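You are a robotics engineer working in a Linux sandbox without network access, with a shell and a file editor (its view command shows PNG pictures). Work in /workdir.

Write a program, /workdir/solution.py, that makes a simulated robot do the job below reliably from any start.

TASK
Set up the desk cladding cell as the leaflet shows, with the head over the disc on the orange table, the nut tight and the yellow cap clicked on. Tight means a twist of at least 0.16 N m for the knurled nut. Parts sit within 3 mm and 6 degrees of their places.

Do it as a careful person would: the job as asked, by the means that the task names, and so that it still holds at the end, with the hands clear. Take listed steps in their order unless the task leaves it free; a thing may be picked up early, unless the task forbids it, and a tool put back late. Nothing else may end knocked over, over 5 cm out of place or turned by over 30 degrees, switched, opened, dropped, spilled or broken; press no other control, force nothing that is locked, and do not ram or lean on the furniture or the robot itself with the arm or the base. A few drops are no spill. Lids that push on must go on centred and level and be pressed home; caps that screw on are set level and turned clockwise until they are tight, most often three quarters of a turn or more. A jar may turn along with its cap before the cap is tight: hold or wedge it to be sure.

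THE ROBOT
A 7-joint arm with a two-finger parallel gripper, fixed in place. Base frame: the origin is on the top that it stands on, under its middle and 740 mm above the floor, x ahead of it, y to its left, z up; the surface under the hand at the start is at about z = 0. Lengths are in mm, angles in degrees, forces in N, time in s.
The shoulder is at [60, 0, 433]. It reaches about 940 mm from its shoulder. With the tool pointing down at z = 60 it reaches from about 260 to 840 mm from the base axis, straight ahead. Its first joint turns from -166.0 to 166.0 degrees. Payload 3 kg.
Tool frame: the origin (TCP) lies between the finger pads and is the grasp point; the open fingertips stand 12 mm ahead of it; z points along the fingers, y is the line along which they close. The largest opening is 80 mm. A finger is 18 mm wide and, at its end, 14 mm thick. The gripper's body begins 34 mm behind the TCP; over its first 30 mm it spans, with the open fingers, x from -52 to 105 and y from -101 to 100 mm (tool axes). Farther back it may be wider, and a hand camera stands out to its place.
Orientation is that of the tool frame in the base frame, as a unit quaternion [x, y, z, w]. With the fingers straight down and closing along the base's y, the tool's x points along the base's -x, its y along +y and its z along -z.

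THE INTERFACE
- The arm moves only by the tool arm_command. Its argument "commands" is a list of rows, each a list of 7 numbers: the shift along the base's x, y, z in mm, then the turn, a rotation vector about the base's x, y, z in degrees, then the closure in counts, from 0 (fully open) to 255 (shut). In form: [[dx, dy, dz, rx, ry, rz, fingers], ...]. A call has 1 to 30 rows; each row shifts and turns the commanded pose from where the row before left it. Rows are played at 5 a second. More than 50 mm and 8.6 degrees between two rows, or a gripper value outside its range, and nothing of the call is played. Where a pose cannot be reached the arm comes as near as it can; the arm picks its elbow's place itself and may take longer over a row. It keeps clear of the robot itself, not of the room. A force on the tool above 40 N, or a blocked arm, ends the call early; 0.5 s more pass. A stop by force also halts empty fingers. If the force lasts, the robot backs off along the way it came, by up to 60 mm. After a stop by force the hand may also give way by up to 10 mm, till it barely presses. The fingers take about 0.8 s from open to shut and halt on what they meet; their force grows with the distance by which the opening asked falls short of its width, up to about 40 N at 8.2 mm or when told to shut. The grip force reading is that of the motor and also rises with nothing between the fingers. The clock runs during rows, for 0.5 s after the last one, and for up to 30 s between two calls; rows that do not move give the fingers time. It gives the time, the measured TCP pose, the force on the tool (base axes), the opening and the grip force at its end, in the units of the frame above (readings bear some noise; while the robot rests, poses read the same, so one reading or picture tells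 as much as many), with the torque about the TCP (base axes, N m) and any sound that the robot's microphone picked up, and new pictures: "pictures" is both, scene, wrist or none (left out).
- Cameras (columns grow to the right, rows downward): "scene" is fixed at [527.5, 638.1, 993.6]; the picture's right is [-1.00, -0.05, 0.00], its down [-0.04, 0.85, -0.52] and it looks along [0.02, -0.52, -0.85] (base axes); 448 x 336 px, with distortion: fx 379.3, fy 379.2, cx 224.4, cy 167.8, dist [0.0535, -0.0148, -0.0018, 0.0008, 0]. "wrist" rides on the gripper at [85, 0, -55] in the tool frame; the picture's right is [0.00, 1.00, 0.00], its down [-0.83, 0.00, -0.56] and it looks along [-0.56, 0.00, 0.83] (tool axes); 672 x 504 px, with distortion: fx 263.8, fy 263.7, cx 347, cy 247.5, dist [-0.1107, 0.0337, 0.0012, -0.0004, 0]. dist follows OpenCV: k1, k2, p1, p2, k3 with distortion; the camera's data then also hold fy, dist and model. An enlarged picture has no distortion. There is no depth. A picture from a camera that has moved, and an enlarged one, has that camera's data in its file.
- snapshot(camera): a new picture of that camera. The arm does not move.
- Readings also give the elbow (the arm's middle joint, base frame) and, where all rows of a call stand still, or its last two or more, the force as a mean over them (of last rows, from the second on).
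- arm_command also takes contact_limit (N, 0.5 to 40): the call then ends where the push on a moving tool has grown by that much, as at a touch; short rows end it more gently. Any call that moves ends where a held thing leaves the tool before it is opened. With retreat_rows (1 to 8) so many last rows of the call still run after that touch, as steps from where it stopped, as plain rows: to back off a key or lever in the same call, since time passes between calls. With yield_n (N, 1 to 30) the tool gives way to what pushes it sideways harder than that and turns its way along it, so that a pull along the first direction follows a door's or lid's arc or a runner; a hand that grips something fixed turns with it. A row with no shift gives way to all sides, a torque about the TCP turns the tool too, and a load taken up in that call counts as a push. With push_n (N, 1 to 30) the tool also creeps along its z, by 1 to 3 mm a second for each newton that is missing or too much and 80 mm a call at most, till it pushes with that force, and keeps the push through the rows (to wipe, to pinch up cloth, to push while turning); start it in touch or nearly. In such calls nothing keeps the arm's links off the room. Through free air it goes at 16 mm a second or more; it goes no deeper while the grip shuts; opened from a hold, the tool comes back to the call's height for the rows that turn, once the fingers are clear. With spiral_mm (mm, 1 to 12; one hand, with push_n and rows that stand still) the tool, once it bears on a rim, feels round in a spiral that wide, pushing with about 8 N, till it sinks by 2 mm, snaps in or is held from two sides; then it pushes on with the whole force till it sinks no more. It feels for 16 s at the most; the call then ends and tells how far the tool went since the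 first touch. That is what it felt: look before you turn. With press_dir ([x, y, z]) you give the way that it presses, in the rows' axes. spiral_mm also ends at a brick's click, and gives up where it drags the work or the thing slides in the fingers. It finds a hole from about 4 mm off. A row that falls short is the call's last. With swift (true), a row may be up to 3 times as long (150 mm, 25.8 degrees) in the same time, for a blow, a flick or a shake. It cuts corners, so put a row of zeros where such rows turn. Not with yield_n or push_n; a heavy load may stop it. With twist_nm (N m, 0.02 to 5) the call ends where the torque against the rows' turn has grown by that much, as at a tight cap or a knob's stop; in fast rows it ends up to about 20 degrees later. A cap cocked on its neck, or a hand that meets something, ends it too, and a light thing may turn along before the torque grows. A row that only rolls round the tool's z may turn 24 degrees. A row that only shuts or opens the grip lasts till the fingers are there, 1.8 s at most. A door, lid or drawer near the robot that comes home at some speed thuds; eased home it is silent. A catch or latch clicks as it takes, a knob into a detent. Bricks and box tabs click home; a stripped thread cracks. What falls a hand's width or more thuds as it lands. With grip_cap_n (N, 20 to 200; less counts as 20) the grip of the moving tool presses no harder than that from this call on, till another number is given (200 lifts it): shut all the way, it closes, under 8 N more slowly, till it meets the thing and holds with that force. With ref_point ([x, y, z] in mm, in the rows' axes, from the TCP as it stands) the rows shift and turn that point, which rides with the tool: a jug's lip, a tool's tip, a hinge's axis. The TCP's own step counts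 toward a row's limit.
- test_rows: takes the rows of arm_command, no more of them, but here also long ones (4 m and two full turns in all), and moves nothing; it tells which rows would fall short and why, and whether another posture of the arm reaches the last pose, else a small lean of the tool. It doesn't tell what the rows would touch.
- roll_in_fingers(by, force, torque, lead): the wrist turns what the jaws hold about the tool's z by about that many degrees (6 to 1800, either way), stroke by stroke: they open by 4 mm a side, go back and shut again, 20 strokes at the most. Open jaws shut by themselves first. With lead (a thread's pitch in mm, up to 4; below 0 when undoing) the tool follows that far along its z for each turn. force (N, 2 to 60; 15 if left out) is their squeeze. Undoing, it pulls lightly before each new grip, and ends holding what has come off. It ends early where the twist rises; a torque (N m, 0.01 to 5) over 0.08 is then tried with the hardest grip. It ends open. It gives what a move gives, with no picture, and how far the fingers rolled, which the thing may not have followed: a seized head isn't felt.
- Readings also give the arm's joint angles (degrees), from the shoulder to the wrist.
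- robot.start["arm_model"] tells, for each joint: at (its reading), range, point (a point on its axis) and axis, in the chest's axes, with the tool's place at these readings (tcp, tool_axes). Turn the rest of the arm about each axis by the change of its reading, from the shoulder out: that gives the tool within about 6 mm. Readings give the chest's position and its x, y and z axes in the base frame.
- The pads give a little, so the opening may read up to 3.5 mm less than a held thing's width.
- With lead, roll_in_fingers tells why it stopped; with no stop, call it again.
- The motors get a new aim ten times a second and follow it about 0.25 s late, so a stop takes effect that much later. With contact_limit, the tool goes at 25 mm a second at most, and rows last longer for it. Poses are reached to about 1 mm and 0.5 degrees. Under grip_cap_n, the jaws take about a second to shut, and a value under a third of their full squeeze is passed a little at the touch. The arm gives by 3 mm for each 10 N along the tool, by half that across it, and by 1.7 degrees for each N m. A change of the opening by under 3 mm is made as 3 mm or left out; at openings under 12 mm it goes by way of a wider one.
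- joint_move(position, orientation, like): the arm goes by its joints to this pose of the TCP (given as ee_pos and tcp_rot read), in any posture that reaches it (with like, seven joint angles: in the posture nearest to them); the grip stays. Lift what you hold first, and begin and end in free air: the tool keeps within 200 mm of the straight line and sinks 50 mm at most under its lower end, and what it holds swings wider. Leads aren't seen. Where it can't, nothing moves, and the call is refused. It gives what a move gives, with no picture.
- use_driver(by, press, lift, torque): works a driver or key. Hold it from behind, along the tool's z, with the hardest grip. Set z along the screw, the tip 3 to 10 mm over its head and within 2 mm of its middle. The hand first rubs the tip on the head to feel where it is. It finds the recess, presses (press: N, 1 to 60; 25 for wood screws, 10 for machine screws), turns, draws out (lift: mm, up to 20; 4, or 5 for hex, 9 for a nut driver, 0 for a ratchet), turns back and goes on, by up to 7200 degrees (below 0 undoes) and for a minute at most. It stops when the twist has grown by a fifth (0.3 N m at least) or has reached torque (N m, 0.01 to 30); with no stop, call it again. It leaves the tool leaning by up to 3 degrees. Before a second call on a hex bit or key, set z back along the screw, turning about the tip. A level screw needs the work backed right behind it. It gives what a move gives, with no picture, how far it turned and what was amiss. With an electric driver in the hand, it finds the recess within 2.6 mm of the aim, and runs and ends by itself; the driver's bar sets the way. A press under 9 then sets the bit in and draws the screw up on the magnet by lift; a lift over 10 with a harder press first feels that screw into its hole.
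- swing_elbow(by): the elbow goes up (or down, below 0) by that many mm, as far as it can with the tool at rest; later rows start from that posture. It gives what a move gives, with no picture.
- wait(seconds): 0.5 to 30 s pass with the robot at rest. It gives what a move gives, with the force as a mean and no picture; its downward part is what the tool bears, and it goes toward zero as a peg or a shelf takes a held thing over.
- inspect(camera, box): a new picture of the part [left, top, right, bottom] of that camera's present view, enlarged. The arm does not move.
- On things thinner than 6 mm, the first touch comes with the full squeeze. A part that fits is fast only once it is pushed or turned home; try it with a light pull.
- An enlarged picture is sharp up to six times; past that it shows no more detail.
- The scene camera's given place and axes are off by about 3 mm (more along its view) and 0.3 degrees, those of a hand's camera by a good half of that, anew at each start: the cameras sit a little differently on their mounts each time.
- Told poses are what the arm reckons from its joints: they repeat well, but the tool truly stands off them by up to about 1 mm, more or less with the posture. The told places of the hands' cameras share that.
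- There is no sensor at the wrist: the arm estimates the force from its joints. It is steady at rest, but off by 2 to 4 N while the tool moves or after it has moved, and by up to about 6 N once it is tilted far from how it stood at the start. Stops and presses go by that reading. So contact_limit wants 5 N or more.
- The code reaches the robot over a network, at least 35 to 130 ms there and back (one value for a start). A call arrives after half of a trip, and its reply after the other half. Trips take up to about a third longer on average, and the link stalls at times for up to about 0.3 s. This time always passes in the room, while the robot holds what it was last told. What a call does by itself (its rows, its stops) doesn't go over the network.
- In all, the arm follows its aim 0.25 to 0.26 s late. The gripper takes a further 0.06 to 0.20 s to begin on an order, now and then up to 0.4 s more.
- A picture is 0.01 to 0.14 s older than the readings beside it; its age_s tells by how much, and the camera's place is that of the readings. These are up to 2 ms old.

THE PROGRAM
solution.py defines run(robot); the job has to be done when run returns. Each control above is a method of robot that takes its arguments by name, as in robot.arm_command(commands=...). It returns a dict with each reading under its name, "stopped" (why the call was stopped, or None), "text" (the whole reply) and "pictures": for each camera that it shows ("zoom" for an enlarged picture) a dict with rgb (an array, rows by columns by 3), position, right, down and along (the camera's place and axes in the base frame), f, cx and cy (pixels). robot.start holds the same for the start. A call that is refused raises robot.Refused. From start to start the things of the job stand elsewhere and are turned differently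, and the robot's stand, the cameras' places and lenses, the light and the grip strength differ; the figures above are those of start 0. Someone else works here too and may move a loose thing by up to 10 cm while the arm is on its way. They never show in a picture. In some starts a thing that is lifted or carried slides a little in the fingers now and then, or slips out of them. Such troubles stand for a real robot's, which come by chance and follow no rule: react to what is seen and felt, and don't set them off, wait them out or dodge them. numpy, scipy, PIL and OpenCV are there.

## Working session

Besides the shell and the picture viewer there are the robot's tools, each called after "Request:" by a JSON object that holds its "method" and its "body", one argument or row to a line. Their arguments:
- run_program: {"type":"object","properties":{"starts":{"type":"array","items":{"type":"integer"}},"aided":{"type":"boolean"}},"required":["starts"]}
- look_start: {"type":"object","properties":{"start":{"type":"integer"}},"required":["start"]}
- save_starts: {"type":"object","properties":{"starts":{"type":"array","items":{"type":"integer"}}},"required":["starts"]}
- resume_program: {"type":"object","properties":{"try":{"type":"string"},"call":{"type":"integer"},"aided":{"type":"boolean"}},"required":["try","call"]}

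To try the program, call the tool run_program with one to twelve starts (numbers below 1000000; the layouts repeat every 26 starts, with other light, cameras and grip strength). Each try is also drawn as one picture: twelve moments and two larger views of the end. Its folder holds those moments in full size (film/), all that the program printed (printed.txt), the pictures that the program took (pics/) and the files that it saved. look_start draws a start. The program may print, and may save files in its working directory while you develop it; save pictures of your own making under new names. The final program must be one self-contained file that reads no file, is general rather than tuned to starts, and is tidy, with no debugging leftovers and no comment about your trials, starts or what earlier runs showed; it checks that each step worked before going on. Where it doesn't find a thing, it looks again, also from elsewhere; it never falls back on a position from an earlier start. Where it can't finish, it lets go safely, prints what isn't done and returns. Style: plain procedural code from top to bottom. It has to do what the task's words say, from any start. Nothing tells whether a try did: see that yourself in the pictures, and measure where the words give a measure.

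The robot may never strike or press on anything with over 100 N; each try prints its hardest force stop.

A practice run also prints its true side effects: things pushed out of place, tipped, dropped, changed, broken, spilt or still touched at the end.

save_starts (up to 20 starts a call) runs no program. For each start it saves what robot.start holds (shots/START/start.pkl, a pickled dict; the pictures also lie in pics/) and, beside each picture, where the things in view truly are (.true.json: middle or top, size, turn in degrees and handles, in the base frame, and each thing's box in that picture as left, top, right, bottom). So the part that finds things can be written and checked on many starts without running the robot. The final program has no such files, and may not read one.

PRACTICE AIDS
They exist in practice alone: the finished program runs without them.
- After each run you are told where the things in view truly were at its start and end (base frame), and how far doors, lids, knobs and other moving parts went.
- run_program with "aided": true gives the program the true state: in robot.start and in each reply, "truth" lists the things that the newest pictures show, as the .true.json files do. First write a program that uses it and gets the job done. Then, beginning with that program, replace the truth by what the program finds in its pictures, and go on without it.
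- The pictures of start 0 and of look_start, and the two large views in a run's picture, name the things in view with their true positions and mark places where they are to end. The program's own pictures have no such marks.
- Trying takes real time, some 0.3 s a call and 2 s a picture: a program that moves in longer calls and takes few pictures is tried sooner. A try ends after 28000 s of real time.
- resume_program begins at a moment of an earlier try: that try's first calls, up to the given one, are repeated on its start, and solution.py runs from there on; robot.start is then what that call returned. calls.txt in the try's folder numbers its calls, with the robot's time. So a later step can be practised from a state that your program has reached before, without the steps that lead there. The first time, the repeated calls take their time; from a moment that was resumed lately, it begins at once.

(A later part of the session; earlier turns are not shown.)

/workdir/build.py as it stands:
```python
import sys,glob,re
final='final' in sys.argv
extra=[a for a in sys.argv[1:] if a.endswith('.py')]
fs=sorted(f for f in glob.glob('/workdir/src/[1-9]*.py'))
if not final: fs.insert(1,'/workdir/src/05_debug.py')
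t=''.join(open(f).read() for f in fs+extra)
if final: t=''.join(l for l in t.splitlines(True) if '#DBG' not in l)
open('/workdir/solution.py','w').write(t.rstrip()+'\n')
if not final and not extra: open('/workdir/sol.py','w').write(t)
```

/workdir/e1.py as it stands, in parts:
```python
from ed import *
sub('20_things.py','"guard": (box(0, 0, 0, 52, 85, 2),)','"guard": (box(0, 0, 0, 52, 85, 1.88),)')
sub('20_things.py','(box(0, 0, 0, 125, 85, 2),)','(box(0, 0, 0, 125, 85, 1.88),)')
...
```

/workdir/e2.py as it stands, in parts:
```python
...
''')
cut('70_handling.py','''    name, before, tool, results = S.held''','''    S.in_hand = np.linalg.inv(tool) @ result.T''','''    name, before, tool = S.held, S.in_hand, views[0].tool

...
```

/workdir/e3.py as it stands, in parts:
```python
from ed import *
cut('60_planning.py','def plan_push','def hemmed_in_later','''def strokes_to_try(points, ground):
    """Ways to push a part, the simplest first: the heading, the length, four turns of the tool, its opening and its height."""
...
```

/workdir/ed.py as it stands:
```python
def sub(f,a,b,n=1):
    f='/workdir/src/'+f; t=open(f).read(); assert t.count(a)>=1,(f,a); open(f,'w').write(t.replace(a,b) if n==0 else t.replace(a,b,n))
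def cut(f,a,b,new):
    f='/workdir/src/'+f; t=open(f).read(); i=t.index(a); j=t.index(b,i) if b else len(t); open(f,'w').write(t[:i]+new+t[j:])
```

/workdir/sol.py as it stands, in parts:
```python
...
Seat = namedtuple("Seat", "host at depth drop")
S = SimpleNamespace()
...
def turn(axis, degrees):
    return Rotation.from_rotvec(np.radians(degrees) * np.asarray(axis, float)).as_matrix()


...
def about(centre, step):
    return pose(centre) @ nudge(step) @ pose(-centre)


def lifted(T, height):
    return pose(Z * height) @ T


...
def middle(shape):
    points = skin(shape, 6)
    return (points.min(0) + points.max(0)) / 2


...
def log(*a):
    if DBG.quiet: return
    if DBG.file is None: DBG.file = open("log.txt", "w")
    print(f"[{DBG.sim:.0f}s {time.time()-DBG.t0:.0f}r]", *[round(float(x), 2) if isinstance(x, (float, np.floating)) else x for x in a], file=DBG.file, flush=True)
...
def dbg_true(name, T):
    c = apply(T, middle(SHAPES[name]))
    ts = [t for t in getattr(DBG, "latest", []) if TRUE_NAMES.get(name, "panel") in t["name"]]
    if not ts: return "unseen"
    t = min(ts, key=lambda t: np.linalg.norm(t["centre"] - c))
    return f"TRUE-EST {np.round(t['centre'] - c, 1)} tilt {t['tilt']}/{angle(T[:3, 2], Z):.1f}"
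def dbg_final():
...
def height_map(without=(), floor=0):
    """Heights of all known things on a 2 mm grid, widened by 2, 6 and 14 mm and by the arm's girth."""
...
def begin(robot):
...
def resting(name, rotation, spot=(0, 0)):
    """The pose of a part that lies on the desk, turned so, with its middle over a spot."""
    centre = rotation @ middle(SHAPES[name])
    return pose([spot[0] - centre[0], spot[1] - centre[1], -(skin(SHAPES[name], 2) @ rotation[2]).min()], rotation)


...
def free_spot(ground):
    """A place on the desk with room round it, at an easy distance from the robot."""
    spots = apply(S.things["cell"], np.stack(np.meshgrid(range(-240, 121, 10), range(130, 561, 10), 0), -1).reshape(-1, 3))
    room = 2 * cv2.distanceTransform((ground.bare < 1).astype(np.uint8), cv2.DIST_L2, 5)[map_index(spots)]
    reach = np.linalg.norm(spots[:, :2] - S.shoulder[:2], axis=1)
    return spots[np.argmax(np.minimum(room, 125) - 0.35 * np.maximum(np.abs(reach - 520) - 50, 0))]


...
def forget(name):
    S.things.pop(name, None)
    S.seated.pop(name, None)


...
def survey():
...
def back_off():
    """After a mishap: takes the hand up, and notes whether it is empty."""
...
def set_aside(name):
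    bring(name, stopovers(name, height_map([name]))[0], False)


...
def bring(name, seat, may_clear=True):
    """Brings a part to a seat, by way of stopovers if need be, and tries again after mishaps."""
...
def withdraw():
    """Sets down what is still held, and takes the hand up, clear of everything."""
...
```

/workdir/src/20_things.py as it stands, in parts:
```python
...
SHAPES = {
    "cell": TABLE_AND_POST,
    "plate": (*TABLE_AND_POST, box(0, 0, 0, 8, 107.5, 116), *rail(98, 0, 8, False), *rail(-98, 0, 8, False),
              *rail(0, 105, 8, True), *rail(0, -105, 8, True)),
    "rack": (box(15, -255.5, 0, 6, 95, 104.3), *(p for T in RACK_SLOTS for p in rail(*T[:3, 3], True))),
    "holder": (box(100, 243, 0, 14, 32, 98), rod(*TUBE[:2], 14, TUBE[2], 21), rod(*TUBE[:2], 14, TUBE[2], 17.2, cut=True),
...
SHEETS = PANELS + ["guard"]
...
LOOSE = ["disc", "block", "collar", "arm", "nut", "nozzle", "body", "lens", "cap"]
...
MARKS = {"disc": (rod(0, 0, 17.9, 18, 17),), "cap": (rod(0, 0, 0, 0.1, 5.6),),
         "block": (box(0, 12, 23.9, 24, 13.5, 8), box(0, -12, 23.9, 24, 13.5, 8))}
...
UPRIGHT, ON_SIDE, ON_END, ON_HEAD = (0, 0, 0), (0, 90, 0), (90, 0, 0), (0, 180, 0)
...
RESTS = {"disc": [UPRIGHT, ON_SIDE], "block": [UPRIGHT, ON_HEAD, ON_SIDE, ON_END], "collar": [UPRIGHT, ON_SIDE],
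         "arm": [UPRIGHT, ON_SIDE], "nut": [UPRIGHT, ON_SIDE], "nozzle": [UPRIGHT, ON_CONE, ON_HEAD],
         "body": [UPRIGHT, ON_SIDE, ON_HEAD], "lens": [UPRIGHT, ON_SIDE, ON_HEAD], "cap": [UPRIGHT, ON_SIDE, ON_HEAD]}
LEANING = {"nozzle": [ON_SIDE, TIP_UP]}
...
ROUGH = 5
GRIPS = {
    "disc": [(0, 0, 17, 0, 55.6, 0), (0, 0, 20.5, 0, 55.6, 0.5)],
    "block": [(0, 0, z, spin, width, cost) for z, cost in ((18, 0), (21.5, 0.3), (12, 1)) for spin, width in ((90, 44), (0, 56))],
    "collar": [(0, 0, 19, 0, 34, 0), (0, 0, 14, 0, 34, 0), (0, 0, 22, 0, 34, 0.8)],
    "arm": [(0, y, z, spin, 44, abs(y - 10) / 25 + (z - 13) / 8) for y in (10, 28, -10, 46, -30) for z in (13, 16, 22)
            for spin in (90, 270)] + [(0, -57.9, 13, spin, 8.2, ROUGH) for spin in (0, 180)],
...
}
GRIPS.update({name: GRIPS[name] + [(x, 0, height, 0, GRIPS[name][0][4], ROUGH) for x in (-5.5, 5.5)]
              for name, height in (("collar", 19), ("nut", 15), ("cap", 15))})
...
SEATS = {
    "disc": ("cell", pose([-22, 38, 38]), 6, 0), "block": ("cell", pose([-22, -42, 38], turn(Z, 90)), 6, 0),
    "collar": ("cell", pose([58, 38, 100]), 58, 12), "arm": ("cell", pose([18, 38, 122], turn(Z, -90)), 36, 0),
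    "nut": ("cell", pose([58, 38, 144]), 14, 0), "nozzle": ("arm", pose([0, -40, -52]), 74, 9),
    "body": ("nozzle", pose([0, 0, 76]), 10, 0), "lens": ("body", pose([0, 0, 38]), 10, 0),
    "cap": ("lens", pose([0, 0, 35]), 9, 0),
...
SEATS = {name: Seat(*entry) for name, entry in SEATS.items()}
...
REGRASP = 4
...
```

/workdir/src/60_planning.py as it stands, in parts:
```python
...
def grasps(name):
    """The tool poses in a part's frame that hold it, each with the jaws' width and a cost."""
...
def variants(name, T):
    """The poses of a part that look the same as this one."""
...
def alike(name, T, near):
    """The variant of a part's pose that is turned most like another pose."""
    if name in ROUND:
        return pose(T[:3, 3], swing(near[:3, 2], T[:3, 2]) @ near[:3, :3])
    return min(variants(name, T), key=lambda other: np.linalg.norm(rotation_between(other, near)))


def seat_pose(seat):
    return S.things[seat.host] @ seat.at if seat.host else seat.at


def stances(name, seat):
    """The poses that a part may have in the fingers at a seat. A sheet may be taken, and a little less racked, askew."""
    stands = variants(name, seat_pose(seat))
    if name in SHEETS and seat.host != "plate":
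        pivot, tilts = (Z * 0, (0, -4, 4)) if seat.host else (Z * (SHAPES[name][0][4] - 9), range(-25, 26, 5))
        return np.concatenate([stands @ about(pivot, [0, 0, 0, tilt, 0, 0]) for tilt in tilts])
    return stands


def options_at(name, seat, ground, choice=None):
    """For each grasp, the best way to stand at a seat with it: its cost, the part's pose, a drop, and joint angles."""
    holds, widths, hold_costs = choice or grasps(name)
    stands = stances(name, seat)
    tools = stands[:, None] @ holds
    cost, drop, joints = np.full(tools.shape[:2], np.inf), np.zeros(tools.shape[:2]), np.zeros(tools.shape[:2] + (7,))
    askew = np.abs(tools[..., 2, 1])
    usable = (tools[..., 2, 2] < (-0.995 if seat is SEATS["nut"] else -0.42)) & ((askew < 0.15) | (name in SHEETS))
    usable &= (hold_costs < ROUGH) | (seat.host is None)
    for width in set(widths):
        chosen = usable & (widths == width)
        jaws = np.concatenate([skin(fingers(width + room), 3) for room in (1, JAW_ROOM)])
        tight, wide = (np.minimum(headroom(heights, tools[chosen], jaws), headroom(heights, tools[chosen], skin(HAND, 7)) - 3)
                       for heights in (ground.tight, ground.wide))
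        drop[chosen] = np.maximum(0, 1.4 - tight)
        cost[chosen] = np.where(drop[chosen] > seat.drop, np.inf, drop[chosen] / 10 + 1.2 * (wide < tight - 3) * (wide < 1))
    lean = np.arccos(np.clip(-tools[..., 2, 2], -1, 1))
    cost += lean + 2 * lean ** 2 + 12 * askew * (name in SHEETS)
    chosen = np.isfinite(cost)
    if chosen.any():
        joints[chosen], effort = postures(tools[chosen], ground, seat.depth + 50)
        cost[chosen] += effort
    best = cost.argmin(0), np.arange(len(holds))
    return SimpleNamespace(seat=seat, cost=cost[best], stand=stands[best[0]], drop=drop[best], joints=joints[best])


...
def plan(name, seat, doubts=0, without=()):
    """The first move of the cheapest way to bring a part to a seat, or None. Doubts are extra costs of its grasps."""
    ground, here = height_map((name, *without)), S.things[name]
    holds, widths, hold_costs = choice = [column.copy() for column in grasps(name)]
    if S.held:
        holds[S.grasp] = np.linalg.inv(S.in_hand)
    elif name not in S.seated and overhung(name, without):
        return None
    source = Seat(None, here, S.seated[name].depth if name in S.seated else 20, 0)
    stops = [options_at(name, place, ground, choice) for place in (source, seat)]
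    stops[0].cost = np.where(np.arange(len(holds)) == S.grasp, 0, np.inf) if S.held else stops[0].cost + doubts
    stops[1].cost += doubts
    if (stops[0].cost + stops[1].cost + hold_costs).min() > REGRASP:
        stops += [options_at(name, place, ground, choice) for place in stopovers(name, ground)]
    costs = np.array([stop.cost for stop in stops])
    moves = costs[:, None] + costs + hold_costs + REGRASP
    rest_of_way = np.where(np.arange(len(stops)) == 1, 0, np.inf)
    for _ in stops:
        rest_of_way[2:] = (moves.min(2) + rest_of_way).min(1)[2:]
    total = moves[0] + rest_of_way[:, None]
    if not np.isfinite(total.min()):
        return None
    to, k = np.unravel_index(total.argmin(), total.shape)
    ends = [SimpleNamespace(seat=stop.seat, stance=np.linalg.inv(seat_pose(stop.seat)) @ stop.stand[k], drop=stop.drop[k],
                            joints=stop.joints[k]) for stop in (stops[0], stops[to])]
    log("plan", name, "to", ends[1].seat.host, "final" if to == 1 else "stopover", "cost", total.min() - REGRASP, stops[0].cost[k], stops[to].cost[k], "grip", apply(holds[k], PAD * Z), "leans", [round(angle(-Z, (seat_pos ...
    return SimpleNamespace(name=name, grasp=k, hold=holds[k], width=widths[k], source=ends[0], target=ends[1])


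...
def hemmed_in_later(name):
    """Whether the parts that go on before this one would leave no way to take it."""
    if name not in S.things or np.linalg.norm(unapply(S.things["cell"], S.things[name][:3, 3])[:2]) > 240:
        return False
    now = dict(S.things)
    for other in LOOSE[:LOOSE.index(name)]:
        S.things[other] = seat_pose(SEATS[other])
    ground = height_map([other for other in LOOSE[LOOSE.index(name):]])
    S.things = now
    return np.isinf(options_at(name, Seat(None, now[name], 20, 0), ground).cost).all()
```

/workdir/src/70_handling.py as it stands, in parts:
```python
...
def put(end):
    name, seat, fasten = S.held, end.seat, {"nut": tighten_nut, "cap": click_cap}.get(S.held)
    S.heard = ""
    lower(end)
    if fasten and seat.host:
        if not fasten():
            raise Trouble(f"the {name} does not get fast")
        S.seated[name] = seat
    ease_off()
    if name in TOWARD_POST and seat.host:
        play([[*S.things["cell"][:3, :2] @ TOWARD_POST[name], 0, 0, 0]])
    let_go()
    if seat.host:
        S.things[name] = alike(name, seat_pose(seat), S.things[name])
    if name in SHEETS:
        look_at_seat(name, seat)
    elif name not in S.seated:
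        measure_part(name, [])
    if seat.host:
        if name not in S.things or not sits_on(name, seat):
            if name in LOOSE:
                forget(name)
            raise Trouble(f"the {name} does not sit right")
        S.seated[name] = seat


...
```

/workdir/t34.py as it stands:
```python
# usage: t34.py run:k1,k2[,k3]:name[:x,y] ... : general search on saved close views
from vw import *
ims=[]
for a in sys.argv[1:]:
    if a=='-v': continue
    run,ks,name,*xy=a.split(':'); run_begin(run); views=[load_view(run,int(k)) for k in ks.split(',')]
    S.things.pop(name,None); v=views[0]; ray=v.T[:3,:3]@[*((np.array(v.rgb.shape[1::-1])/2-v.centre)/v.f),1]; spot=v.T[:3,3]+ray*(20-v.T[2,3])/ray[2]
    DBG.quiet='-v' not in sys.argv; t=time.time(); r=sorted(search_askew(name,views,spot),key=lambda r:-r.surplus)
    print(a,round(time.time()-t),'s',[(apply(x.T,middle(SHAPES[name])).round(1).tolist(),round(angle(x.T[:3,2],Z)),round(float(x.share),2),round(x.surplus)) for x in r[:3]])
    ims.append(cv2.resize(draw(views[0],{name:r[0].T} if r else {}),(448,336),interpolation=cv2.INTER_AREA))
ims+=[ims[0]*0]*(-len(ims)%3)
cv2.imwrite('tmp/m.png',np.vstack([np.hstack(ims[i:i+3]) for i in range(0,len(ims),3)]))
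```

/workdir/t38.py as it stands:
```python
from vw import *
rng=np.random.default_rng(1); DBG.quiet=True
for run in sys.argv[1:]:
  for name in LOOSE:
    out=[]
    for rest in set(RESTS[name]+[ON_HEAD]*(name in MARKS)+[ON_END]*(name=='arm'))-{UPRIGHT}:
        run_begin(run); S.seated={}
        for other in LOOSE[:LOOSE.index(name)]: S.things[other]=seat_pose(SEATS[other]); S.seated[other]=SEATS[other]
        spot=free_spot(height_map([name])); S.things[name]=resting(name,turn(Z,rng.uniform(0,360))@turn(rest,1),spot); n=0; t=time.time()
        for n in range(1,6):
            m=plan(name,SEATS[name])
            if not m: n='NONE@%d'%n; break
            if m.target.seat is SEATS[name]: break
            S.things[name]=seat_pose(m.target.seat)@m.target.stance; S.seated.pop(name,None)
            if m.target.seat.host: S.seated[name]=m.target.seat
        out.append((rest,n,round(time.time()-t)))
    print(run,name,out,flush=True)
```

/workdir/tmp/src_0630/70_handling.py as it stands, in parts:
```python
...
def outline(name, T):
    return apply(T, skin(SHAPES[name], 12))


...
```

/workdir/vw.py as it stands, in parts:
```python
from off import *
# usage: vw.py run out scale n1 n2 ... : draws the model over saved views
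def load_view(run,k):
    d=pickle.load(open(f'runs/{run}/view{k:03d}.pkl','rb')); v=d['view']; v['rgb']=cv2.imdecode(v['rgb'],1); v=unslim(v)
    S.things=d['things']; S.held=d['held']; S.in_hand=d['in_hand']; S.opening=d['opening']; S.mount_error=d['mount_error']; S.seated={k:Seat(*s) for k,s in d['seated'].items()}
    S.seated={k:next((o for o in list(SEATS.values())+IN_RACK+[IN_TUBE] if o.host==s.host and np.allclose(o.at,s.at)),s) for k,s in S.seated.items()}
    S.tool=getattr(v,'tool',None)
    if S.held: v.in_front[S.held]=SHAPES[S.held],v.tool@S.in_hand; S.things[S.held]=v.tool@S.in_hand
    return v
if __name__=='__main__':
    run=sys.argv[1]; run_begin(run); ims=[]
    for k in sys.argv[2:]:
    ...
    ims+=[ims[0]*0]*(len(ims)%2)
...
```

```bash
cd /workdir && python3 - <<'EOF'
from ed import *
cut('60_planning.py','def stances','    for width in set(widths)','''def stances(name, seat, putting):
    """The poses that a part may have in the fingers at a seat, and which of them are tipped.

    A sheet may be taken, and a little less racked, askew. A part may be put on the desk by an edge, to tip onto its face.
    """
    stands, tipped = variants(name, seat_pose(seat)), []
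    if name in SHEETS and seat.host != "plate":
        pivot, tilts = (Z * 0, (0, -4, 4)) if seat.host else (Z * (SHAPES[name][0][4] - 9), range(-25, 26, 5))
        stands = np.concatenate([stands @ about(pivot, [0, 0, 0, tilt, 0, 0]) for tilt in tilts])
    elif putting and not seat.host:
        tipped = [T @ about(middle(SHAPES[name]), [0, 0, 0, *25 * axis]) for T in stands for axis in (X, -X, Y, -Y)]
        tipped = [lifted(T, -outline(name, T)[:, 2].min()) for T in tipped]
    return np.array([*stands, *tipped]), np.arange(len(stands) + len(tipped)) >= len(stands)


def options_at(name, seat, ground, choice=None, putting=True):
    """For each grasp, the best way to stand at a seat with it: its cost, the part's pose, a drop, and joint angles."""
    holds, widths, hold_costs = choice or grasps(name)
    stands, tipped = stances(name, seat, putting)
    tools = stands[:, None] @ holds
    cost, drop, joints = np.full(tools.shape[:2], np.inf), np.zeros(tools.shape[:2]), np.zeros(tools.shape[:2] + (7,))
    askew = np.abs(tools[..., 2, 1])
    usable = (tools[..., 2, 2] < (-0.995 if seat is SEATS["nut"] else -0.42)) & ((askew < 0.15) | (name in SHEETS))
    usable &= (hold_costs < ROUGH) | (seat.host is None)
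''')
sub('60_planning.py','''12 * askew * (name in SHEETS)
''','''12 * askew * (name in SHEETS) + ROUGH * tipped[:, None]
''')
sub('60_planning.py','''    return SimpleNamespace(seat=seat, cost=cost[best], stand=stands[best[0]], drop=drop[best], joints=joints[best])''','''    return SimpleNamespace(seat=seat, cost=cost[best], to_leave=cost[~tipped].min(0), stand=stands[best[0]], drop=drop[best],
                           joints=joints[best])''')
sub('60_planning.py','''    stops = [options_at(name, place, ground, choice) for place in (source, seat)]
    stops[0].cost = np.where(np.arange(len(holds)) == S.grasp, 0, np.inf) if S.held else stops[0].cost + doubts
    stops[1].cost += doubts
    if (stops[0].cost + stops[1].cost + hold_costs).min() > REGRASP:''','''    stops = [options_at(name, place, ground, choice, place is seat) for place in (source, seat)]
    stops[0].to_leave = np.where(np.arange(len(holds)) == S.grasp, 0, np.inf) if S.held else stops[0].cost + doubts
    stops[1].cost += doubts
    if (stops[0].to_leave + stops[1].cost + hold_costs).min() > REGRASP:''')
sub('60_planning.py','''    costs = np.array([stop.cost for stop in stops])
    moves = costs[:, None] + costs + hold_costs + REGRASP''','''    moves = np.array([[first.to_leave + last.cost for last in stops] for first in stops]) + hold_costs + REGRASP''')
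sub('60_planning.py','Seat(None, now[name], 20, 0), ground).cost','Seat(None, now[name], 20, 0), ground, putting=False).cost')
sub('70_handling.py','''    if seat.host:
        S.things[name] = alike(name, seat_pose(seat), S.things[name])
''','''    S.things[name] = alike(name, seat_pose(seat), S.things[name])
''')
sub('20_things.py','''"lens": [UPRIGHT, ON_SIDE, ON_HEAD]''','''"lens": [UPRIGHT, ON_SIDE]''')
sub('20_things.py','''[(x, 0, height, 0, GRIPS[name][0][4], ROUGH) for x''','''[(x, 0, height, 0, GRIPS[name][0][4], ROUGH if name == "nut" else 2) for x''')
sub('60_planning.py','stops[0].cost[k], stops[to].cost[k]','stops[0].to_leave[k], stops[to].cost[k]')
EOF
sed -i 's/S.things\[name\]=seat_pose(m.target.seat)@m.target.stance;/S.things[name]=alike(name,seat_pose(m.target.seat),seat_pose(m.target.seat)@m.target.stance);/' t38.py
python3 build.py; python3 t38.py 022_start1 & python3 t38.py 022_start15 > tmp/o15; wait; cat tmp/o15
```

```text
022_start1 disc [((0, 90, 0), 1, 5), ((0, 180, 0), 2, 10)]
022_start1 block [((0, 90, 0), 2, 16), ((0, 180, 0), 3, 30), ((90, 0, 0), 2, 19)]
022_start1 collar [((0, 90, 0), 1, 16)]
022_start1 arm [((0, 90, 0), 2, 8), ((90, 0, 0), 1, 10)]
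022_start1 nut [((0, 90, 0), 2, 14)]
022_start1 nozzle [((0, 77.3, 0), 1, 2), ((0, 180, 0), 2, 20)]
022_start1 body [((0, 90, 0), 1, 8), ((0, 180, 0), 2, 11)]
022_start1 lens [((0, 90, 0), 1, 7)]
022_start1 cap [((0, 90, 0), 1, 9), ((0, 180, 0), 2, 21)]
022_start15 disc [((0, 90, 0), 1, 7), ((0, 180, 0), 2, 12)]
022_start15 block [((0, 90, 0), 2, 11), ((0, 180, 0), 3, 28), ((90, 0, 0), 2, 19)]
022_start15 collar [((0, 90, 0), 1, 13)]
022_start15 arm [((0, 90, 0), 2, 10), ((90, 0, 0), 1, 9)]
022_start15 nut [((0, 90, 0), 2, 10)]
022_start15 nozzle [((0, 77.3, 0), 1, 2), ((0, 180, 0), 2, 20)]
022_start15 body [((0, 90, 0), 1, 8), ((0, 180, 0), 2, 13)]
022_start15 lens [((0, 90, 0), 1, 7)]
022_start15 cap [((0, 90, 0), 1, 11), ((0, 180, 0), 2, 21)]
```

```bash
cd /workdir && cat > tmp/drops3.py <<'EOF'


def run(robot):
    begin(robot)
    rng = np.random.default_rng(int(abs(robot.start["ee_pos"][0] * 1000 + robot.start["ee_pos"][1] * 10)))
    try:
        survey()
        for name in LOOSE:
            if name == "arm":
                for other in filter(hemmed_in_later, LOOSE[4:]):
                    with suppress(Trouble):
                        set_aside(other)
            rests = [r for r in set(RESTS[name] + [ON_HEAD] * (name in MARKS)) if r != UPRIGHT]
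            if name != "nozzle" and (rng.random() < 0.6 or name in ("cap", "nut")):
                rest = rests[rng.integers(len(rests))]
                seat = Seat(None, resting(name, turn(Z, rng.uniform(0, 360)) @ turn(rest, 1), free_spot(height_map([name]))), 0, 0)
                log("UPSET", name, rest)
                try:
                    bring(name, seat)
                    log("UPSET DONE", name, dbg_true(name, S.things[name]))
                    back_off(); forget(name)
                except Trouble as t:
                    log("UPSET FAILED", name, t)
            bring(name, SEATS[name])
            log("SEATED", name)
    except Trouble as trouble:
        print("Gave up:", trouble)
    withdraw()
    dbg_final()
    print("Not done:", [name for name in LOOSE if S.seated.get(name) is not SEATS[name]])
EOF
python3 build.py tmp/drops3.py; cp -r src tmp/src_0830
```

```text
(no output)
```

Request:
{"method": "run_program", "body": {
  "starts": [2,9,10,11],
  "aided": true
}}

```text
start 2: the program ran to its end; ended at 2969 s after 1743 calls; force stops 0; side effects: none; picture: runs/025_start2/film.png
truly, at the start (base frame, mm): workpiece disc middle [402.0, -166.0, 9.0], turned -6.0 degrees; small die block middle [574.0, -287.0, 12.0], turned 97.0 degrees; height collar middle [693.0, -389.0, 11.0], turned -151.0 degrees; head arm middle [692.0, -130.0, 11.0], turned 156.0 degrees; powder nozzle middle [498.0, -250.0, 43.0], turned 4.0 degrees; head body middle [565.0, -487.0, 24.0], turned -104.0 degrees; lens barrel middle [437.0, -319.0, 22.0], turned -7.0 degrees; green screen panel middle [-33.0, -325.0, 69.0], turned -90.0 degrees; green screen panel middle [-89.0, -325.0, 69.0], turned -90.0 degrees; green screen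 panel middle [23.0, -325.0, 69.0], turned -90.0 degrees; gold spatter guard middle [79.0, -325.0, 32.0], turned -90.0 degrees; knurled nut middle [648.0, -251.0, 8.0], turned 144.0 degrees; yellow dust cap middle [550.0, -158.0, 8.0], turned 143.0 degrees
truly, at the end (base frame, mm): workpiece disc middle [288.0, -287.0, 47.0], turned -149.0 degrees; small die block middle [208.0, -288.0, 50.0], turned -1.0 degrees; height collar middle [288.0, -368.0, 111.0], turned -45.0 degrees; head arm middle [288.0, -328.0, 132.0], turned 180.0 degrees; powder nozzle middle [288.0, -289.0, 111.0], turned 36.0 degrees; head body middle [288.0, -288.0, 168.0], turned 23.0 degrees; lens barrel middle [288.0, -287.0, 204.0], turned 27.0 degrees; green screen panel middle [-33.0, -325.0, 69.0], turned -90.0 degrees; green screen panel middle [-89.0, -325.0, 69.0], turned -90.0 degrees; green screen panel middle [23.0, -325.0, 69.0], turned -90.0 degrees; gold spatter guard middle [79.0, -325.0, 32.0], turned -90.0 degrees; knurled nut middle [288.0, -368.0, 152.0], turned 11.0 degrees; yellow dust cap middle [288.0, -287.0, 226.0], turned 108.0 degrees
Not done: []

start 9: the program ran to its end; ended at 1133 s after 680 calls; force stops 0; side effects: none; picture: runs/025_start9/film.png
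truly, at the start (base frame, mm): workpiece disc middle [247.0, 453.0, 9.0], turned -1.0 degrees; small die block middle [71.0, 638.0, 12.0], turned 1.0 degrees; height collar middle [414.0, 254.0, 11.0], turned -125.0 degrees; head arm middle [300.0, 765.0, 11.0], turned 132.0 degrees; powder nozzle middle [146.0, 407.0, 43.0], turned -18.0 degrees; head body middle [426.0, 547.0, 24.0], turned 28.0 degrees; lens barrel middle [141.0, 642.0, 22.0], turned -53.0 degrees; green screen panel middle [275.0, 17.0, 69.0], turned 0.0 degrees; green screen panel middle [275.0, -39.0, 69.0], turned 0.0 degrees; green screen panel middle [275.0, 73.0, 69.0], turned 0.0 degrees; gold spatter guard middle [275.0, 129.0, 32.0], turned 0.0 degrees; knurled nut middle [196.0, 571.0, 8.0], turned -72.0 degrees; yellow dust cap middle [107.0, 401.0, 8.0], turned -48.0 degrees
truly, at the end (base frame, mm): workpiece disc middle [238.0, 339.0, 47.0], turned 131.0 degrees; small die block middle [238.0, 258.0, 50.0], turned -90.0 degrees; height collar middle [20.0, 509.0, 16.0], turned -178.0 degrees; head arm middle [300.0, 765.0, 11.0], turned 132.0 degrees; powder nozzle middle [146.0, 407.0, 43.0], turned -18.0 degrees; head body middle [426.0, 547.0, 24.0], turned 28.0 degrees; lens barrel middle [141.0, 642.0, 22.0], turned -53.0 degrees; green screen panel middle [275.0, 17.0, 69.0], turned 0.0 degrees; green screen panel middle [275.0, -39.0, 69.0], turned 0.0 degrees; green screen panel middle [275.0, 73.0, 69.0], turned 0.0 degrees; gold spatter guard middle [275.0, 129.0, 32.0], turned 0.0 degrees; knurled nut middle [196.0, 571.0, 8.0], turned -72.0 degrees; yellow dust cap middle [107.0, 401.0, 8.0], turned -48.0 degrees
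Gave up: the collar is nowhere to be seen
Not done: ['collar', 'arm', 'nut', 'nozzle', 'body', 'lens', 'cap']

start 10: the program ran to its end; ended at 3174 s after 2000 calls; force stops 0; side effects: none; picture: runs/025_start10/film.png
truly, at the start (base frame, mm): workpiece disc middle [396.0, 471.0, 9.0], turned -131.0 degrees; small die block middle [568.0, 486.0, 12.0], turned -95.0 degrees; height collar middle [142.0, 379.0, 11.0], turned 36.0 degrees; head arm middle [266.0, 313.0, 11.0], turned 69.0 degrees; powder nozzle middle [392.0, 180.0, 43.0], turned -88.0 degrees; head body middle [68.0, 337.0, 24.0], turned 100.0 degrees; lens barrel middle [478.0, 142.0, 22.0], turned -113.0 degrees; green screen panel middle [833.0, 325.0, 69.0], turned 90.0 degrees; green screen panel middle [889.0, 325.0, 69.0], turned 90.0 degrees; green screen panel middle [777.0, 325.0, 69.0], turned 90.0 degrees; gold spatter guard middle [721.0, 325.0, 32.0], turned 90.0 degrees; knurled nut middle [389.0, 76.0, 8.0], turned 69.0 degrees; yellow dust cap middle [253.0, 234.0, 8.0], turned -37.0 degrees
truly, at the end (base frame, mm): workpiece disc middle [512.0, 288.0, 47.0], turned 29.0 degrees; small die block middle [592.0, 289.0, 50.0], turned 180.0 degrees; height collar middle [511.0, 369.0, 111.0], turned 44.0 degrees; head arm middle [512.0, 328.0, 132.0], turned 0.0 degrees; powder nozzle middle [513.0, 289.0, 111.0], turned -75.0 degrees; head body middle [513.0, 288.0, 168.0], turned -48.0 degrees; lens barrel middle [514.0, 288.0, 204.0], turned -126.0 degrees; green screen panel middle [833.0, 325.0, 69.0], turned 90.0 degrees; green screen panel middle [889.0, 325.0, 69.0], turned 90.0 degrees; green screen panel middle [777.0, 325.0,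 69.0], turned 90.0 degrees; gold spatter guard middle [721.0, 325.0, 32.0], turned 90.0 degrees; knurled nut middle [512.0, 368.0, 152.0], turned 133.0 degrees; yellow dust cap middle [514.0, 287.0, 226.0], turned -48.0 degrees
Not done: []

start 11: the program ran to its end; ended at 1851 s after 1065 calls; force stops 1, the hardest at 40 N; side effects: none; picture: runs/025_start11/film.png
truly, at the start (base frame, mm): workpiece disc middle [750.0, 309.0, 9.0], turned -146.0 degrees; small die block middle [420.0, 329.0, 12.0], turned -114.0 degrees; height collar middle [553.0, -98.0, 11.0], turned 15.0 degrees; head arm middle [628.0, 151.0, 11.0], turned -28.0 degrees; powder nozzle middle [738.0, 51.0, 43.0], turned -19.0 degrees; head body middle [528.0, 92.0, 24.0], turned -33.0 degrees; lens barrel middle [778.0, 181.0, 22.0], turned -77.0 degrees; green screen panel middle [207.0, -253.0, 69.0], turned -45.0 degrees; green screen panel middle [167.0, -293.0, 69.0], turned -45.0 degrees; green screen panel middle [246.0, -213.0, 69.0], turned -45.0 degrees; gold spatter guard middle [286.0, -174.0, 32.0], turned -45.0 degrees; knurled nut middle [548.0, 174.0, 8.0], turned 14.0 degrees; yellow dust cap middle [432.0, 251.0, 8.0], turned -21.0 degrees
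truly, at the end (base frame, mm): workpiece disc middle [407.0, 0.0, 47.0], turned -114.0 degrees; small die block middle [350.0, -56.0, 50.0], turned 45.0 degrees; height collar middle [464.0, -56.0, 111.0], turned 169.0 degrees; head arm middle [436.0, -28.0, 132.0], turned -135.0 degrees; powder nozzle middle [408.0, 0.0, 111.0], turned -21.0 degrees; head body middle [408.0, 0.0, 168.0], turned -46.0 degrees; lens barrel middle [408.0, 0.0, 204.0], turned -78.0 degrees; green screen panel middle [207.0, -253.0, 69.0], turned -45.0 degrees; green screen panel middle [167.0, -293.0, 69.0], turned -45.0 degrees; green screen panel middle [246.0, -213.0, 69.0], turned -45.0 degrees; gold spatter guard middle [286.0, -174.0, 32.0], turned -45.0 degrees; knurled nut middle [464.0, -56.0, 152.0], turned 155.0 degrees; yellow dust cap middle [407.0, 1.0, 226.0], turned 132.0 degrees
Not done: []
```

```bash
cd /workdir; python3 lg.py '025_*' 'UPSET|closer|found|SEATED|TROUBLE|push|plan|FINAL|mark.*False|force' 30:5000 | sed 's/grip \[[^]]*\]//; s/askew.*//; s/TRUE-EST/E/' | cut -c1-120 > tmp/o; grep -c . tmp/o; awk '/^==/{f=$2} f=="025_start9"||f=="025_start11"' tmp/o | head -150
```

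```text
398
== 025_start11
30 UPSET disc (0 180 0)
30 plan disc to None stopover cost 17.53 1.07 3.85  leans [30 60] 
87 plan disc to None final cost 8.42 3.32 5.1  leans [58 5] 
124 mark disc 0.0 False
124 UPSET DONE disc E [0.4 0.7 0.8] tilt 180/179.5
142 plan disc to cell final cost 0.1 0.01 0.09  leans [0 0] 
151 TROUBLE the disc lies a little differently
153 plan disc to None stopover cost 19.03 1.07 3.84  leans [30 60] 
166 mark disc 0.0 False
188 plan disc to cell final cost 5.11 1.2 3.41  leans [30 60] 
227 SEATED disc
227 plan block to cell final cost 0.83 0.0 0.83  leans [0 0] 
258 . [350.9 -57.1 62.7] the tool went since the first touch: [0.2 -0.5 -1.0] stopped in row 5: the force on the tool pa
258 TROUBLE the block does not go in
260 plan block to cell final cost 3.26 0.0 3.26  leans [1 1] 
283 SEATED block
283 plan collar to cell final cost 0.64 0.0 0.64  leans [0 0] 
330 SEATED collar
330 UPSET arm (0 90 0)
330 plan arm to None final cost 13.28 0.28 8.0  leans [10 55] 
364 TROUBLE the arm is not where it was
383 plan arm to None final cost 13.32 0.32 8.0  leans [10 55] 
422 UPSET DONE arm E [-13.1 -4. -5.6] tilt 10/89.8
440 plan arm to cell final cost 0.01 0.0 0.01  leans [0 0] 
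477 SEATED arm
477 UPSET nut (0 90 0)
477 plan nut to None final cost 8.22 1.68 6.04  leans [40 25] 
515 TROUBLE the nut is not where it was
535 plan nut to None final cost 8.22 1.68 6.04  leans [40 25] 
577 TROUBLE the nut is not where it was
599 plan nut to None final cost 8.22 1.68 6.04  leans [40 25] 
639 TROUBLE the nut is not where it was
661 plan nut to None final cost 8.22 1.68 6.04  leans [40 25] 
704 TROUBLE the nut is not where it was
725 plan nut to None final cost 8.22 1.68 6.04  leans [40 25] 
762 TROUBLE the nut is not where it was
783 plan nut to None final cost 8.22 1.68 6.04  leans [40 25] 
821 TROUBLE the nut is not where it was
843 plan nut to None final cost 8.21 1.67 6.04  leans [40 25] 
882 TROUBLE the nut is not where it was
903 plan nut to None final cost 8.22 1.68 6.04  leans [40 25] 
940 TROUBLE the nut is not where it was
961 plan nut to None final cost 8.22 1.67 6.04  leans [40 25] 
999 TROUBLE the nut is not where it was
1019 plan nut to None final cost 8.22 1.68 6.04  leans [40 25] 
1058 TROUBLE the nut is not where it was
1079 plan nut to None final cost 8.22 1.68 6.04  leans [40 25] 
1117 TROUBLE the nut is not where it was
1136 plan nut to None final cost 8.22 1.68 6.04  leans [40 25] 
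1174 TROUBLE the nut is not where it was
1176 UPSET FAILED nut the nut could not be put in its place
1195 plan nut to cell final cost 0.0 0.0 0.0  leans [0 0] 
1397 SEATED nut
1397 plan nozzle to arm final cost 0.45 0.01 0.44  leans [0 2] 
1437 SEATED nozzle
1437 UPSET body (0 90 0)
1437 plan body to None final cost 4.19 1.68 2.51  leans [40 50] 
1475 UPSET DONE body E [-0.2 0.5 0.7] tilt 90/89.8
1506 closer body [567.09 223.8 20.] views 290 3 [(0.68 213) (0.54 79) (0.7 227) (0.69 237) (0.69 219)]
1506 found body [563.48 204.68 20.97] E [-0.5 0.3 1.] tilt 90/89.4
1506 plan body to nozzle final cost 4.12 1.73 2.38  leans [39 50] 
1552 SEATED body
1552 plan lens to body final cost 0.46 0.23 0.23  leans [10 9] 
1586 SEATED lens
1586 UPSET cap (0 180 0)
1586 plan cap to None stopover cost 25.24 2.39 5.53  leans [50 15] 
1607 mark cap 0.0 False
1610 mark cap 0.0 False
1628 mark cap 0.38 False
1628 plan cap to None stopover cost 18.54 0.03 0.0  leans [2 0] 
1650 TROUBLE the cap is not where it was
1672 plan cap to None stopover cost 25.22 2.38 5.53  leans [50 15] 
1695 mark cap 0.8 False
1695 TROUBLE the cap lies a little differently
1697 plan cap to None final cost 5.0 0.0 0.0  leans [0 0] 
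1732 UPSET DONE cap E [-0.7 0.1 0.6] tilt 180/179.4
1749 plan cap to lens final cost 1.71 0.0 1.7  leans [0 1] 
1761 mark cap 0.41 False
1761 TROUBLE the cap lies a little differently
1763 plan cap to None stopover cost 24.16 2.42 5.51  leans [50 15] 
1803 plan cap to lens final cost 7.27 1.73 3.54  leans [41 49] 
1845 SEATED cap
1851 FINAL disc [-0.7 -0.3 0.1] tilt 0; block [-0.8 0. 0.1] tilt 0; collar [0. 0.6 0.1] tilt 1; arm [0.2 0.1 -0.9] tilt 
== 025_start9
32 UPSET disc (0 180 0)
32 plan disc to None stopover cost 18.3 1.08 4.77  leans [30 60] 
94 plan disc to None final cost 8.34 3.24 5.1  leans [59 5] 
135 mark disc 0.0 False
135 UPSET DONE disc E [0.1 -0.1 0.1] tilt 180/178.0
156 plan disc to cell final cost 0.0 0.0 0.0  leans [0 0] 
164 TROUBLE the disc lies a little differently
166 plan disc to None stopover cost 21.44 1.18 3.34  leans [32 60] 
180 mark disc 0.0 False
182 TROUBLE the disc is not where it was
205 plan disc to cell final cost 0.5 0.0 0.0  leans [0 0] 
213 TROUBLE the disc lies a little differently
214 plan disc to None stopover cost 21.52 1.26 3.34  leans [28 60] 
224 mark disc 0.0 False
250 plan disc to cell final cost 7.76 4.6 2.66  leans [58 30] 
262 TROUBLE the disc lies a little differently
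264 plan disc to None stopover cost 12.94 0.04 0.0  leans [2 0] 
298 plan disc to None stopover cost 12.67 1.32 6.36  leans [34 35] 
311 TROUBLE the disc lies a little differently
313 plan disc to None stopover cost 10.48 4.41 1.07  leans [60 30] 
347 plan disc to cell final cost 0.98 0.21 0.26  leans [9 10] 
374 SEATED disc
374 UPSET block (0 180 0)
374 plan block to None stopover cost 17.61 2.5 3.24  leans [30 60] 
418 plan block to None final cost 7.84 0.81 7.03  leans [20 45] 
443 mark block 0.0 False
445 mark block 0.0 False
465 mark block 0.07 False
465 UPSET DONE block E [-0.7 -0.3 2.4] tilt 180/179.4
497 closer block [37.78 536. 20.] views 102 3 []
518 closer block [33.78 482. 20.] views 105 3 [(0.8 227)]
518 found block [18.11 512.52 10.79] E [-0.1 -0.5 1.2] tilt 180/179.5
518 plan block to None stopover cost 21.17 1.25 4.75  leans [30 60] 
550 mark block 0.0 False
573 plan block to cell final cost 6.03 2.34 3.39  leans [48 40] 
634 SEATED block
634 UPSET collar (0 90 0)
634 plan collar to None final cost 7.44 1.09 6.36  leans [30 35] 
685 TROUBLE the collar is not where it was
712 closer collar [27.67 530.07 20.] views 135 3 []
726 closer collar [401.67 364.07 20.] views 138 3 []
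734 closer collar [311.67 334.07 20.] views 141 3 [(0.48 15)]
734 found collar [357.95 313.47 23.04] E [-332. 207.5 -7.] tilt 90/99.2
734 TROUBLE there is no way to take the collar
777 closer collar [27.67 530.07 20.] views 150 3 []
789 closer collar [269.67 254.07 20.] views 153 3 []
803 closer collar [644.51 368.46 16.66] views 156 3 []
820 closer collar [37.85 523.55 17.] views 161 3 []
834 closer collar [147.01 655.35 16.99] views 165 3 []
855 closer collar [382.67 91.79 17.] views 170 3 []
869 closer collar [132.9 204.64 17.] views 174 3 []
881 closer collar [45.21 523.15 17.] views 178 3 [(0.56 90)]
881 found collar [25.56 520.66 13.97] E [0.4 0.3 2.] tilt 90/88.3
881 plan collar to None final cost 0.03 0.03 0.0  leans [2 0] 
908 UPSET DONE collar E [0.1 -1.8 0.9] tilt 90/90.7
935 closer collar [23.67 520.07 20.] views 194 3 []
946 closer collar [265.67 320.07 20.] views 197 3 []
954 closer collar [269.67 252.07 20.] views 200 3 []
971 closer collar [29.34 510.42 16.99] views 204 3 []
984 closer collar [29.98 510.69 17.] views 208 3 []
1000 closer collar [146.65 654.79 17.] views 212 3 []
1022 closer collar [91.86 -118.42 17.] views 216 3 []
1036 closer collar [133.88 205.29 17.] views 221 3 []
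1054 closer collar [289.83 705.09 17.] views 226 3 []
1072 closer collar [650.48 386.54 17.] views 230 3 []
```

```bash
cd /workdir && python3 t34.py 025_start9:133,134,135:collar 025_start9:192,193,194:collar 025_start9:202,203,204:collar 025_start9:100,101,102:block 025_start9:139,140,141:collar 025_start9:176,177,178:collar | cut -c1-200;  python3 lg.py 025_start11 . 240:284 -v | cut -c1-220 | grep -v "view\|travel" | head -50
```

```text
025_start9:133,134,135:collar 6 s [([29.5, 521.2, 9.4], 87, 0.49, 36), ([29.9, 521.7, 7.5], 90, 0.43, -17), ([29.9, 523.1, 2.8], 83, 0.34, -97)]
025_start9:192,193,194:collar 6 s [([23.6, 510.3, 7.2], 89, 0.42, -21), ([23.8, 511.3, 5.5], 84, 0.33, -99), ([31.3, 511.0, 13.0], 90, 0.24, -169)]
025_start9:202,203,204:collar 5 s [([23.4, 510.1, 8.5], 89, 0.45, 1), ([23.5, 511.7, 3.4], 82, 0.35, -86), ([23.3, 533.9, -5.7], 87, 0.19, -218)]
025_start9:100,101,102:block 7 s [([12.6, 527.6, -4.9], 88, 0.43, -17), ([12.6, 527.6, -4.9], 88, 0.42, -18), ([8.3, 514.5, 7.5], 91, 0.42, -22)]
025_start9:139,140,141:collar 3 s [([312.4, 339.6, 144.9], 13, 0.16, -255)]
025_start9:176,177,178:collar 4 s [([29.9, 521.7, 16.0], 90, 0.39, -50), ([29.9, 521.5, 15.0], 88, 0.38, -55), ([34.6, 498.9, -5.9], 87, 0.29, -128)]
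== 025_start11
242 . [481.3 47.8 176.1] F [0.3 -2.7 -7.2] op 44.0 30.5 q [19 12 -13 152 -24 16 -21]
242 truth small die block [481.0 46.0 168.0] yaw 140.0 tilt 9
245 . [356.0 -135.1 231.5] F [0.8 -2.0 -6.1] op 44.0 29.6 q [-3 -14 -27 170 -42 22 68]
245 truth small die block [356.0 -136.0 223.0] yaw 32.0 tilt 11
246 . [373.2 -93.4 207.5] F [-0.9 -3.1 -4.5] op 44.0 29.9 q [-2 -6 -23 170 -48 11 76]
246 truth small die block [373.0 -94.0 199.0] yaw 36.0 tilt 10
247 . [352.4 -86.2 152.6] F [3.8 -2.7 -4.1] op 44.0 29.9 q [-19 9 -12 170 -52 -6 74]
247 truth small die block [353.0 -86.0 144.0] yaw 38.0 tilt 6
248 . [351.1 -56.8 115.2] F [1.3 -1.7 -4.1] op 44.0 29.8 q [-10 18 -12 167 -42 -6 66]
248 truth small die block [350.0 -56.0 107.0] yaw 45.0 tilt 0
248 host cell share 0.74 moved [0.65 -0.15 -0.04] [-0.06 -0.1 -0.05]
248 register cell 0.8 [0.5 0.24 -0.27] [0.8 0.41 0.36]
248 held block share 0.72 1 moved [-0.39 -0.01 0.22] [-0.02 -0.67 0.04] first 0.72 0.65 TRUE-EST [-1.2 0.9 1.2] tilt 0/0.8
251 . [351.2 -56.5 76.9] F [1.3 -2.1 -4.4] op 44.0 30.9 q [-3 28 -16 163 -39 -13 66]
251 truth small die block [351.0 -56.0 68.0] yaw 45.0 tilt 0
251 host cell share 0.75 moved [-0.18 0.09 -0.01] [-0.13 -0.14 -0.01]
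251 register cell 0.76 [0.25 0.29 -0.48] [0.76 0.32 0.35]
251 held block share 0.75 1 moved [-0.09 -0.02 0.03] [-0.02 -0.09 -0.03] first 0.75 0.7 TRUE-EST [-0.3 0.6 0.5] tilt 0/0.1
253 . [351.2 -56.4 72.6] F [1.7 -1.3 -4.4] op 44.0 30.0 q [-2 30 -17 163 -39 -14 66]
253 truth small die block [351.0 -56.0 64.0] yaw 45.0 tilt 0
254 . [351.3 -56.2 70.3] F [0.5 -1.1 -4.2] op 44.0 29.9 q [-2 30 -17 163 -38 -14 66]
254 truth small die block [351.0 -56.0 62.0] yaw 45.0 tilt 0
255 . [350.3 -56.2 67.5] F [0.3 -1.1 -4.9] op 44.0 30.2 q [-2 31 -17 163 -38 -15 65]
255 truth small die block [350.0 -56.0 59.0] yaw 45.0 tilt 0
255 steer [0.71 -0.2 0.12] [-0.38 -0.16 0.]
256 . [350.7 -56.5 64.2] F [0.3 -2.0 -6.1] op 44.0 30.3 q [-2 32 -17 162 -38 -15 65] stopped in row 4: TOUCH
256 truth small die block [350.0 -56.0 56.0] yaw 45.0 tilt 1
256 short [-0.31 -0.1 5.08] [0.3 -2. -6.1]
258 . [350.9 -57.1 62.7] F [1.3 -2.6 -4.9] op 44.0 30.0 q [-2 32 -17 162 -38 -16 65] the tool went since the first touch: [0.2 -0.5 -1.0] stopped in row 5: the force on the tool passed its limit at 40
258 truth small die block [350.0 -56.0 54.0] yaw 45.0 tilt 4
258 short [-0.14 -0.64 3.58] [1.3 -2.6 -4.9]
258 TROUBLE the block does not go in
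260 . [351.0 -57.2 143.8] F [-1.1 -2.3 -5.5] op 44.0 30.2 q [-32 9 11 170 -34 3 58]
260 truth small die block [350.0 -56.0 135.0] yaw 45.0 tilt 4
260 plan block to cell final cost 3.26 0.0 3.26 grip [-0.03 -0.15 18.39] leans [1 1] askew [0 0] drop 0.0
263 . [351.1 -56.9 115.4] F [0.9 -2.1 -3.3] op 44.0 30.2 q [-10 17 11 166 48 -3 -3]
263 truth small die block [350.0 -56.0 107.0] yaw 45.0 tilt 4
263 host cell share 0.73 moved [-0.47 -0.12 -0.11] [-0.07 -0.12 0.08]
263 register cell 0.78 [-0.28 0.15 -0.45] [0.78 0.41 0.37]
263 held block share 0.73 1 moved [0.43 0.02 0.09] [-0.05 3.52 0.07] first 0.73 0.69 TRUE-EST [-0.9 0.7 1.1] tilt 4/3.6
266 . [350.9 -56.3 77.2] F [1.2 -1.6 -2.5] op 44.0 30.7 q [-26 32 25 163 47 -20 -5]
266 truth small die block [351.0 -56.0 68.0] yaw 45.0 tilt 1
266 host cell share 0.78 moved [0.07 0.03 0.01] [-0.11 -0.11 -0.05]
266 register cell 0.71 [-0.25 0.26 -0.46] [0.71 0.33 0.29]
266 held block share 0.71 1 moved [-0.04 -0.01 -0.01] [0. -0.02 -0.03] first 0.71 0.63 TRUE-EST [-0.1 0.5 0.3] tilt 1/0.2
267 . [351.4 -56.3 73.4] F [2.2 -2.4 -2.6] op 44.0 30.0 q [-27 33 25 163 46 -21 -5]
267 truth small die block [351.0 -56.0 65.0] yaw 45.0 tilt 1
268 . [350.0 -56.4 70.2] F [1.1 -1.5 -2.7] op 44.0 29.7 q [-28 34 26 162 46 -22 -5]
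268 truth small die block [350.0 -56.0 62.0] yaw 45.0 tilt 1
```

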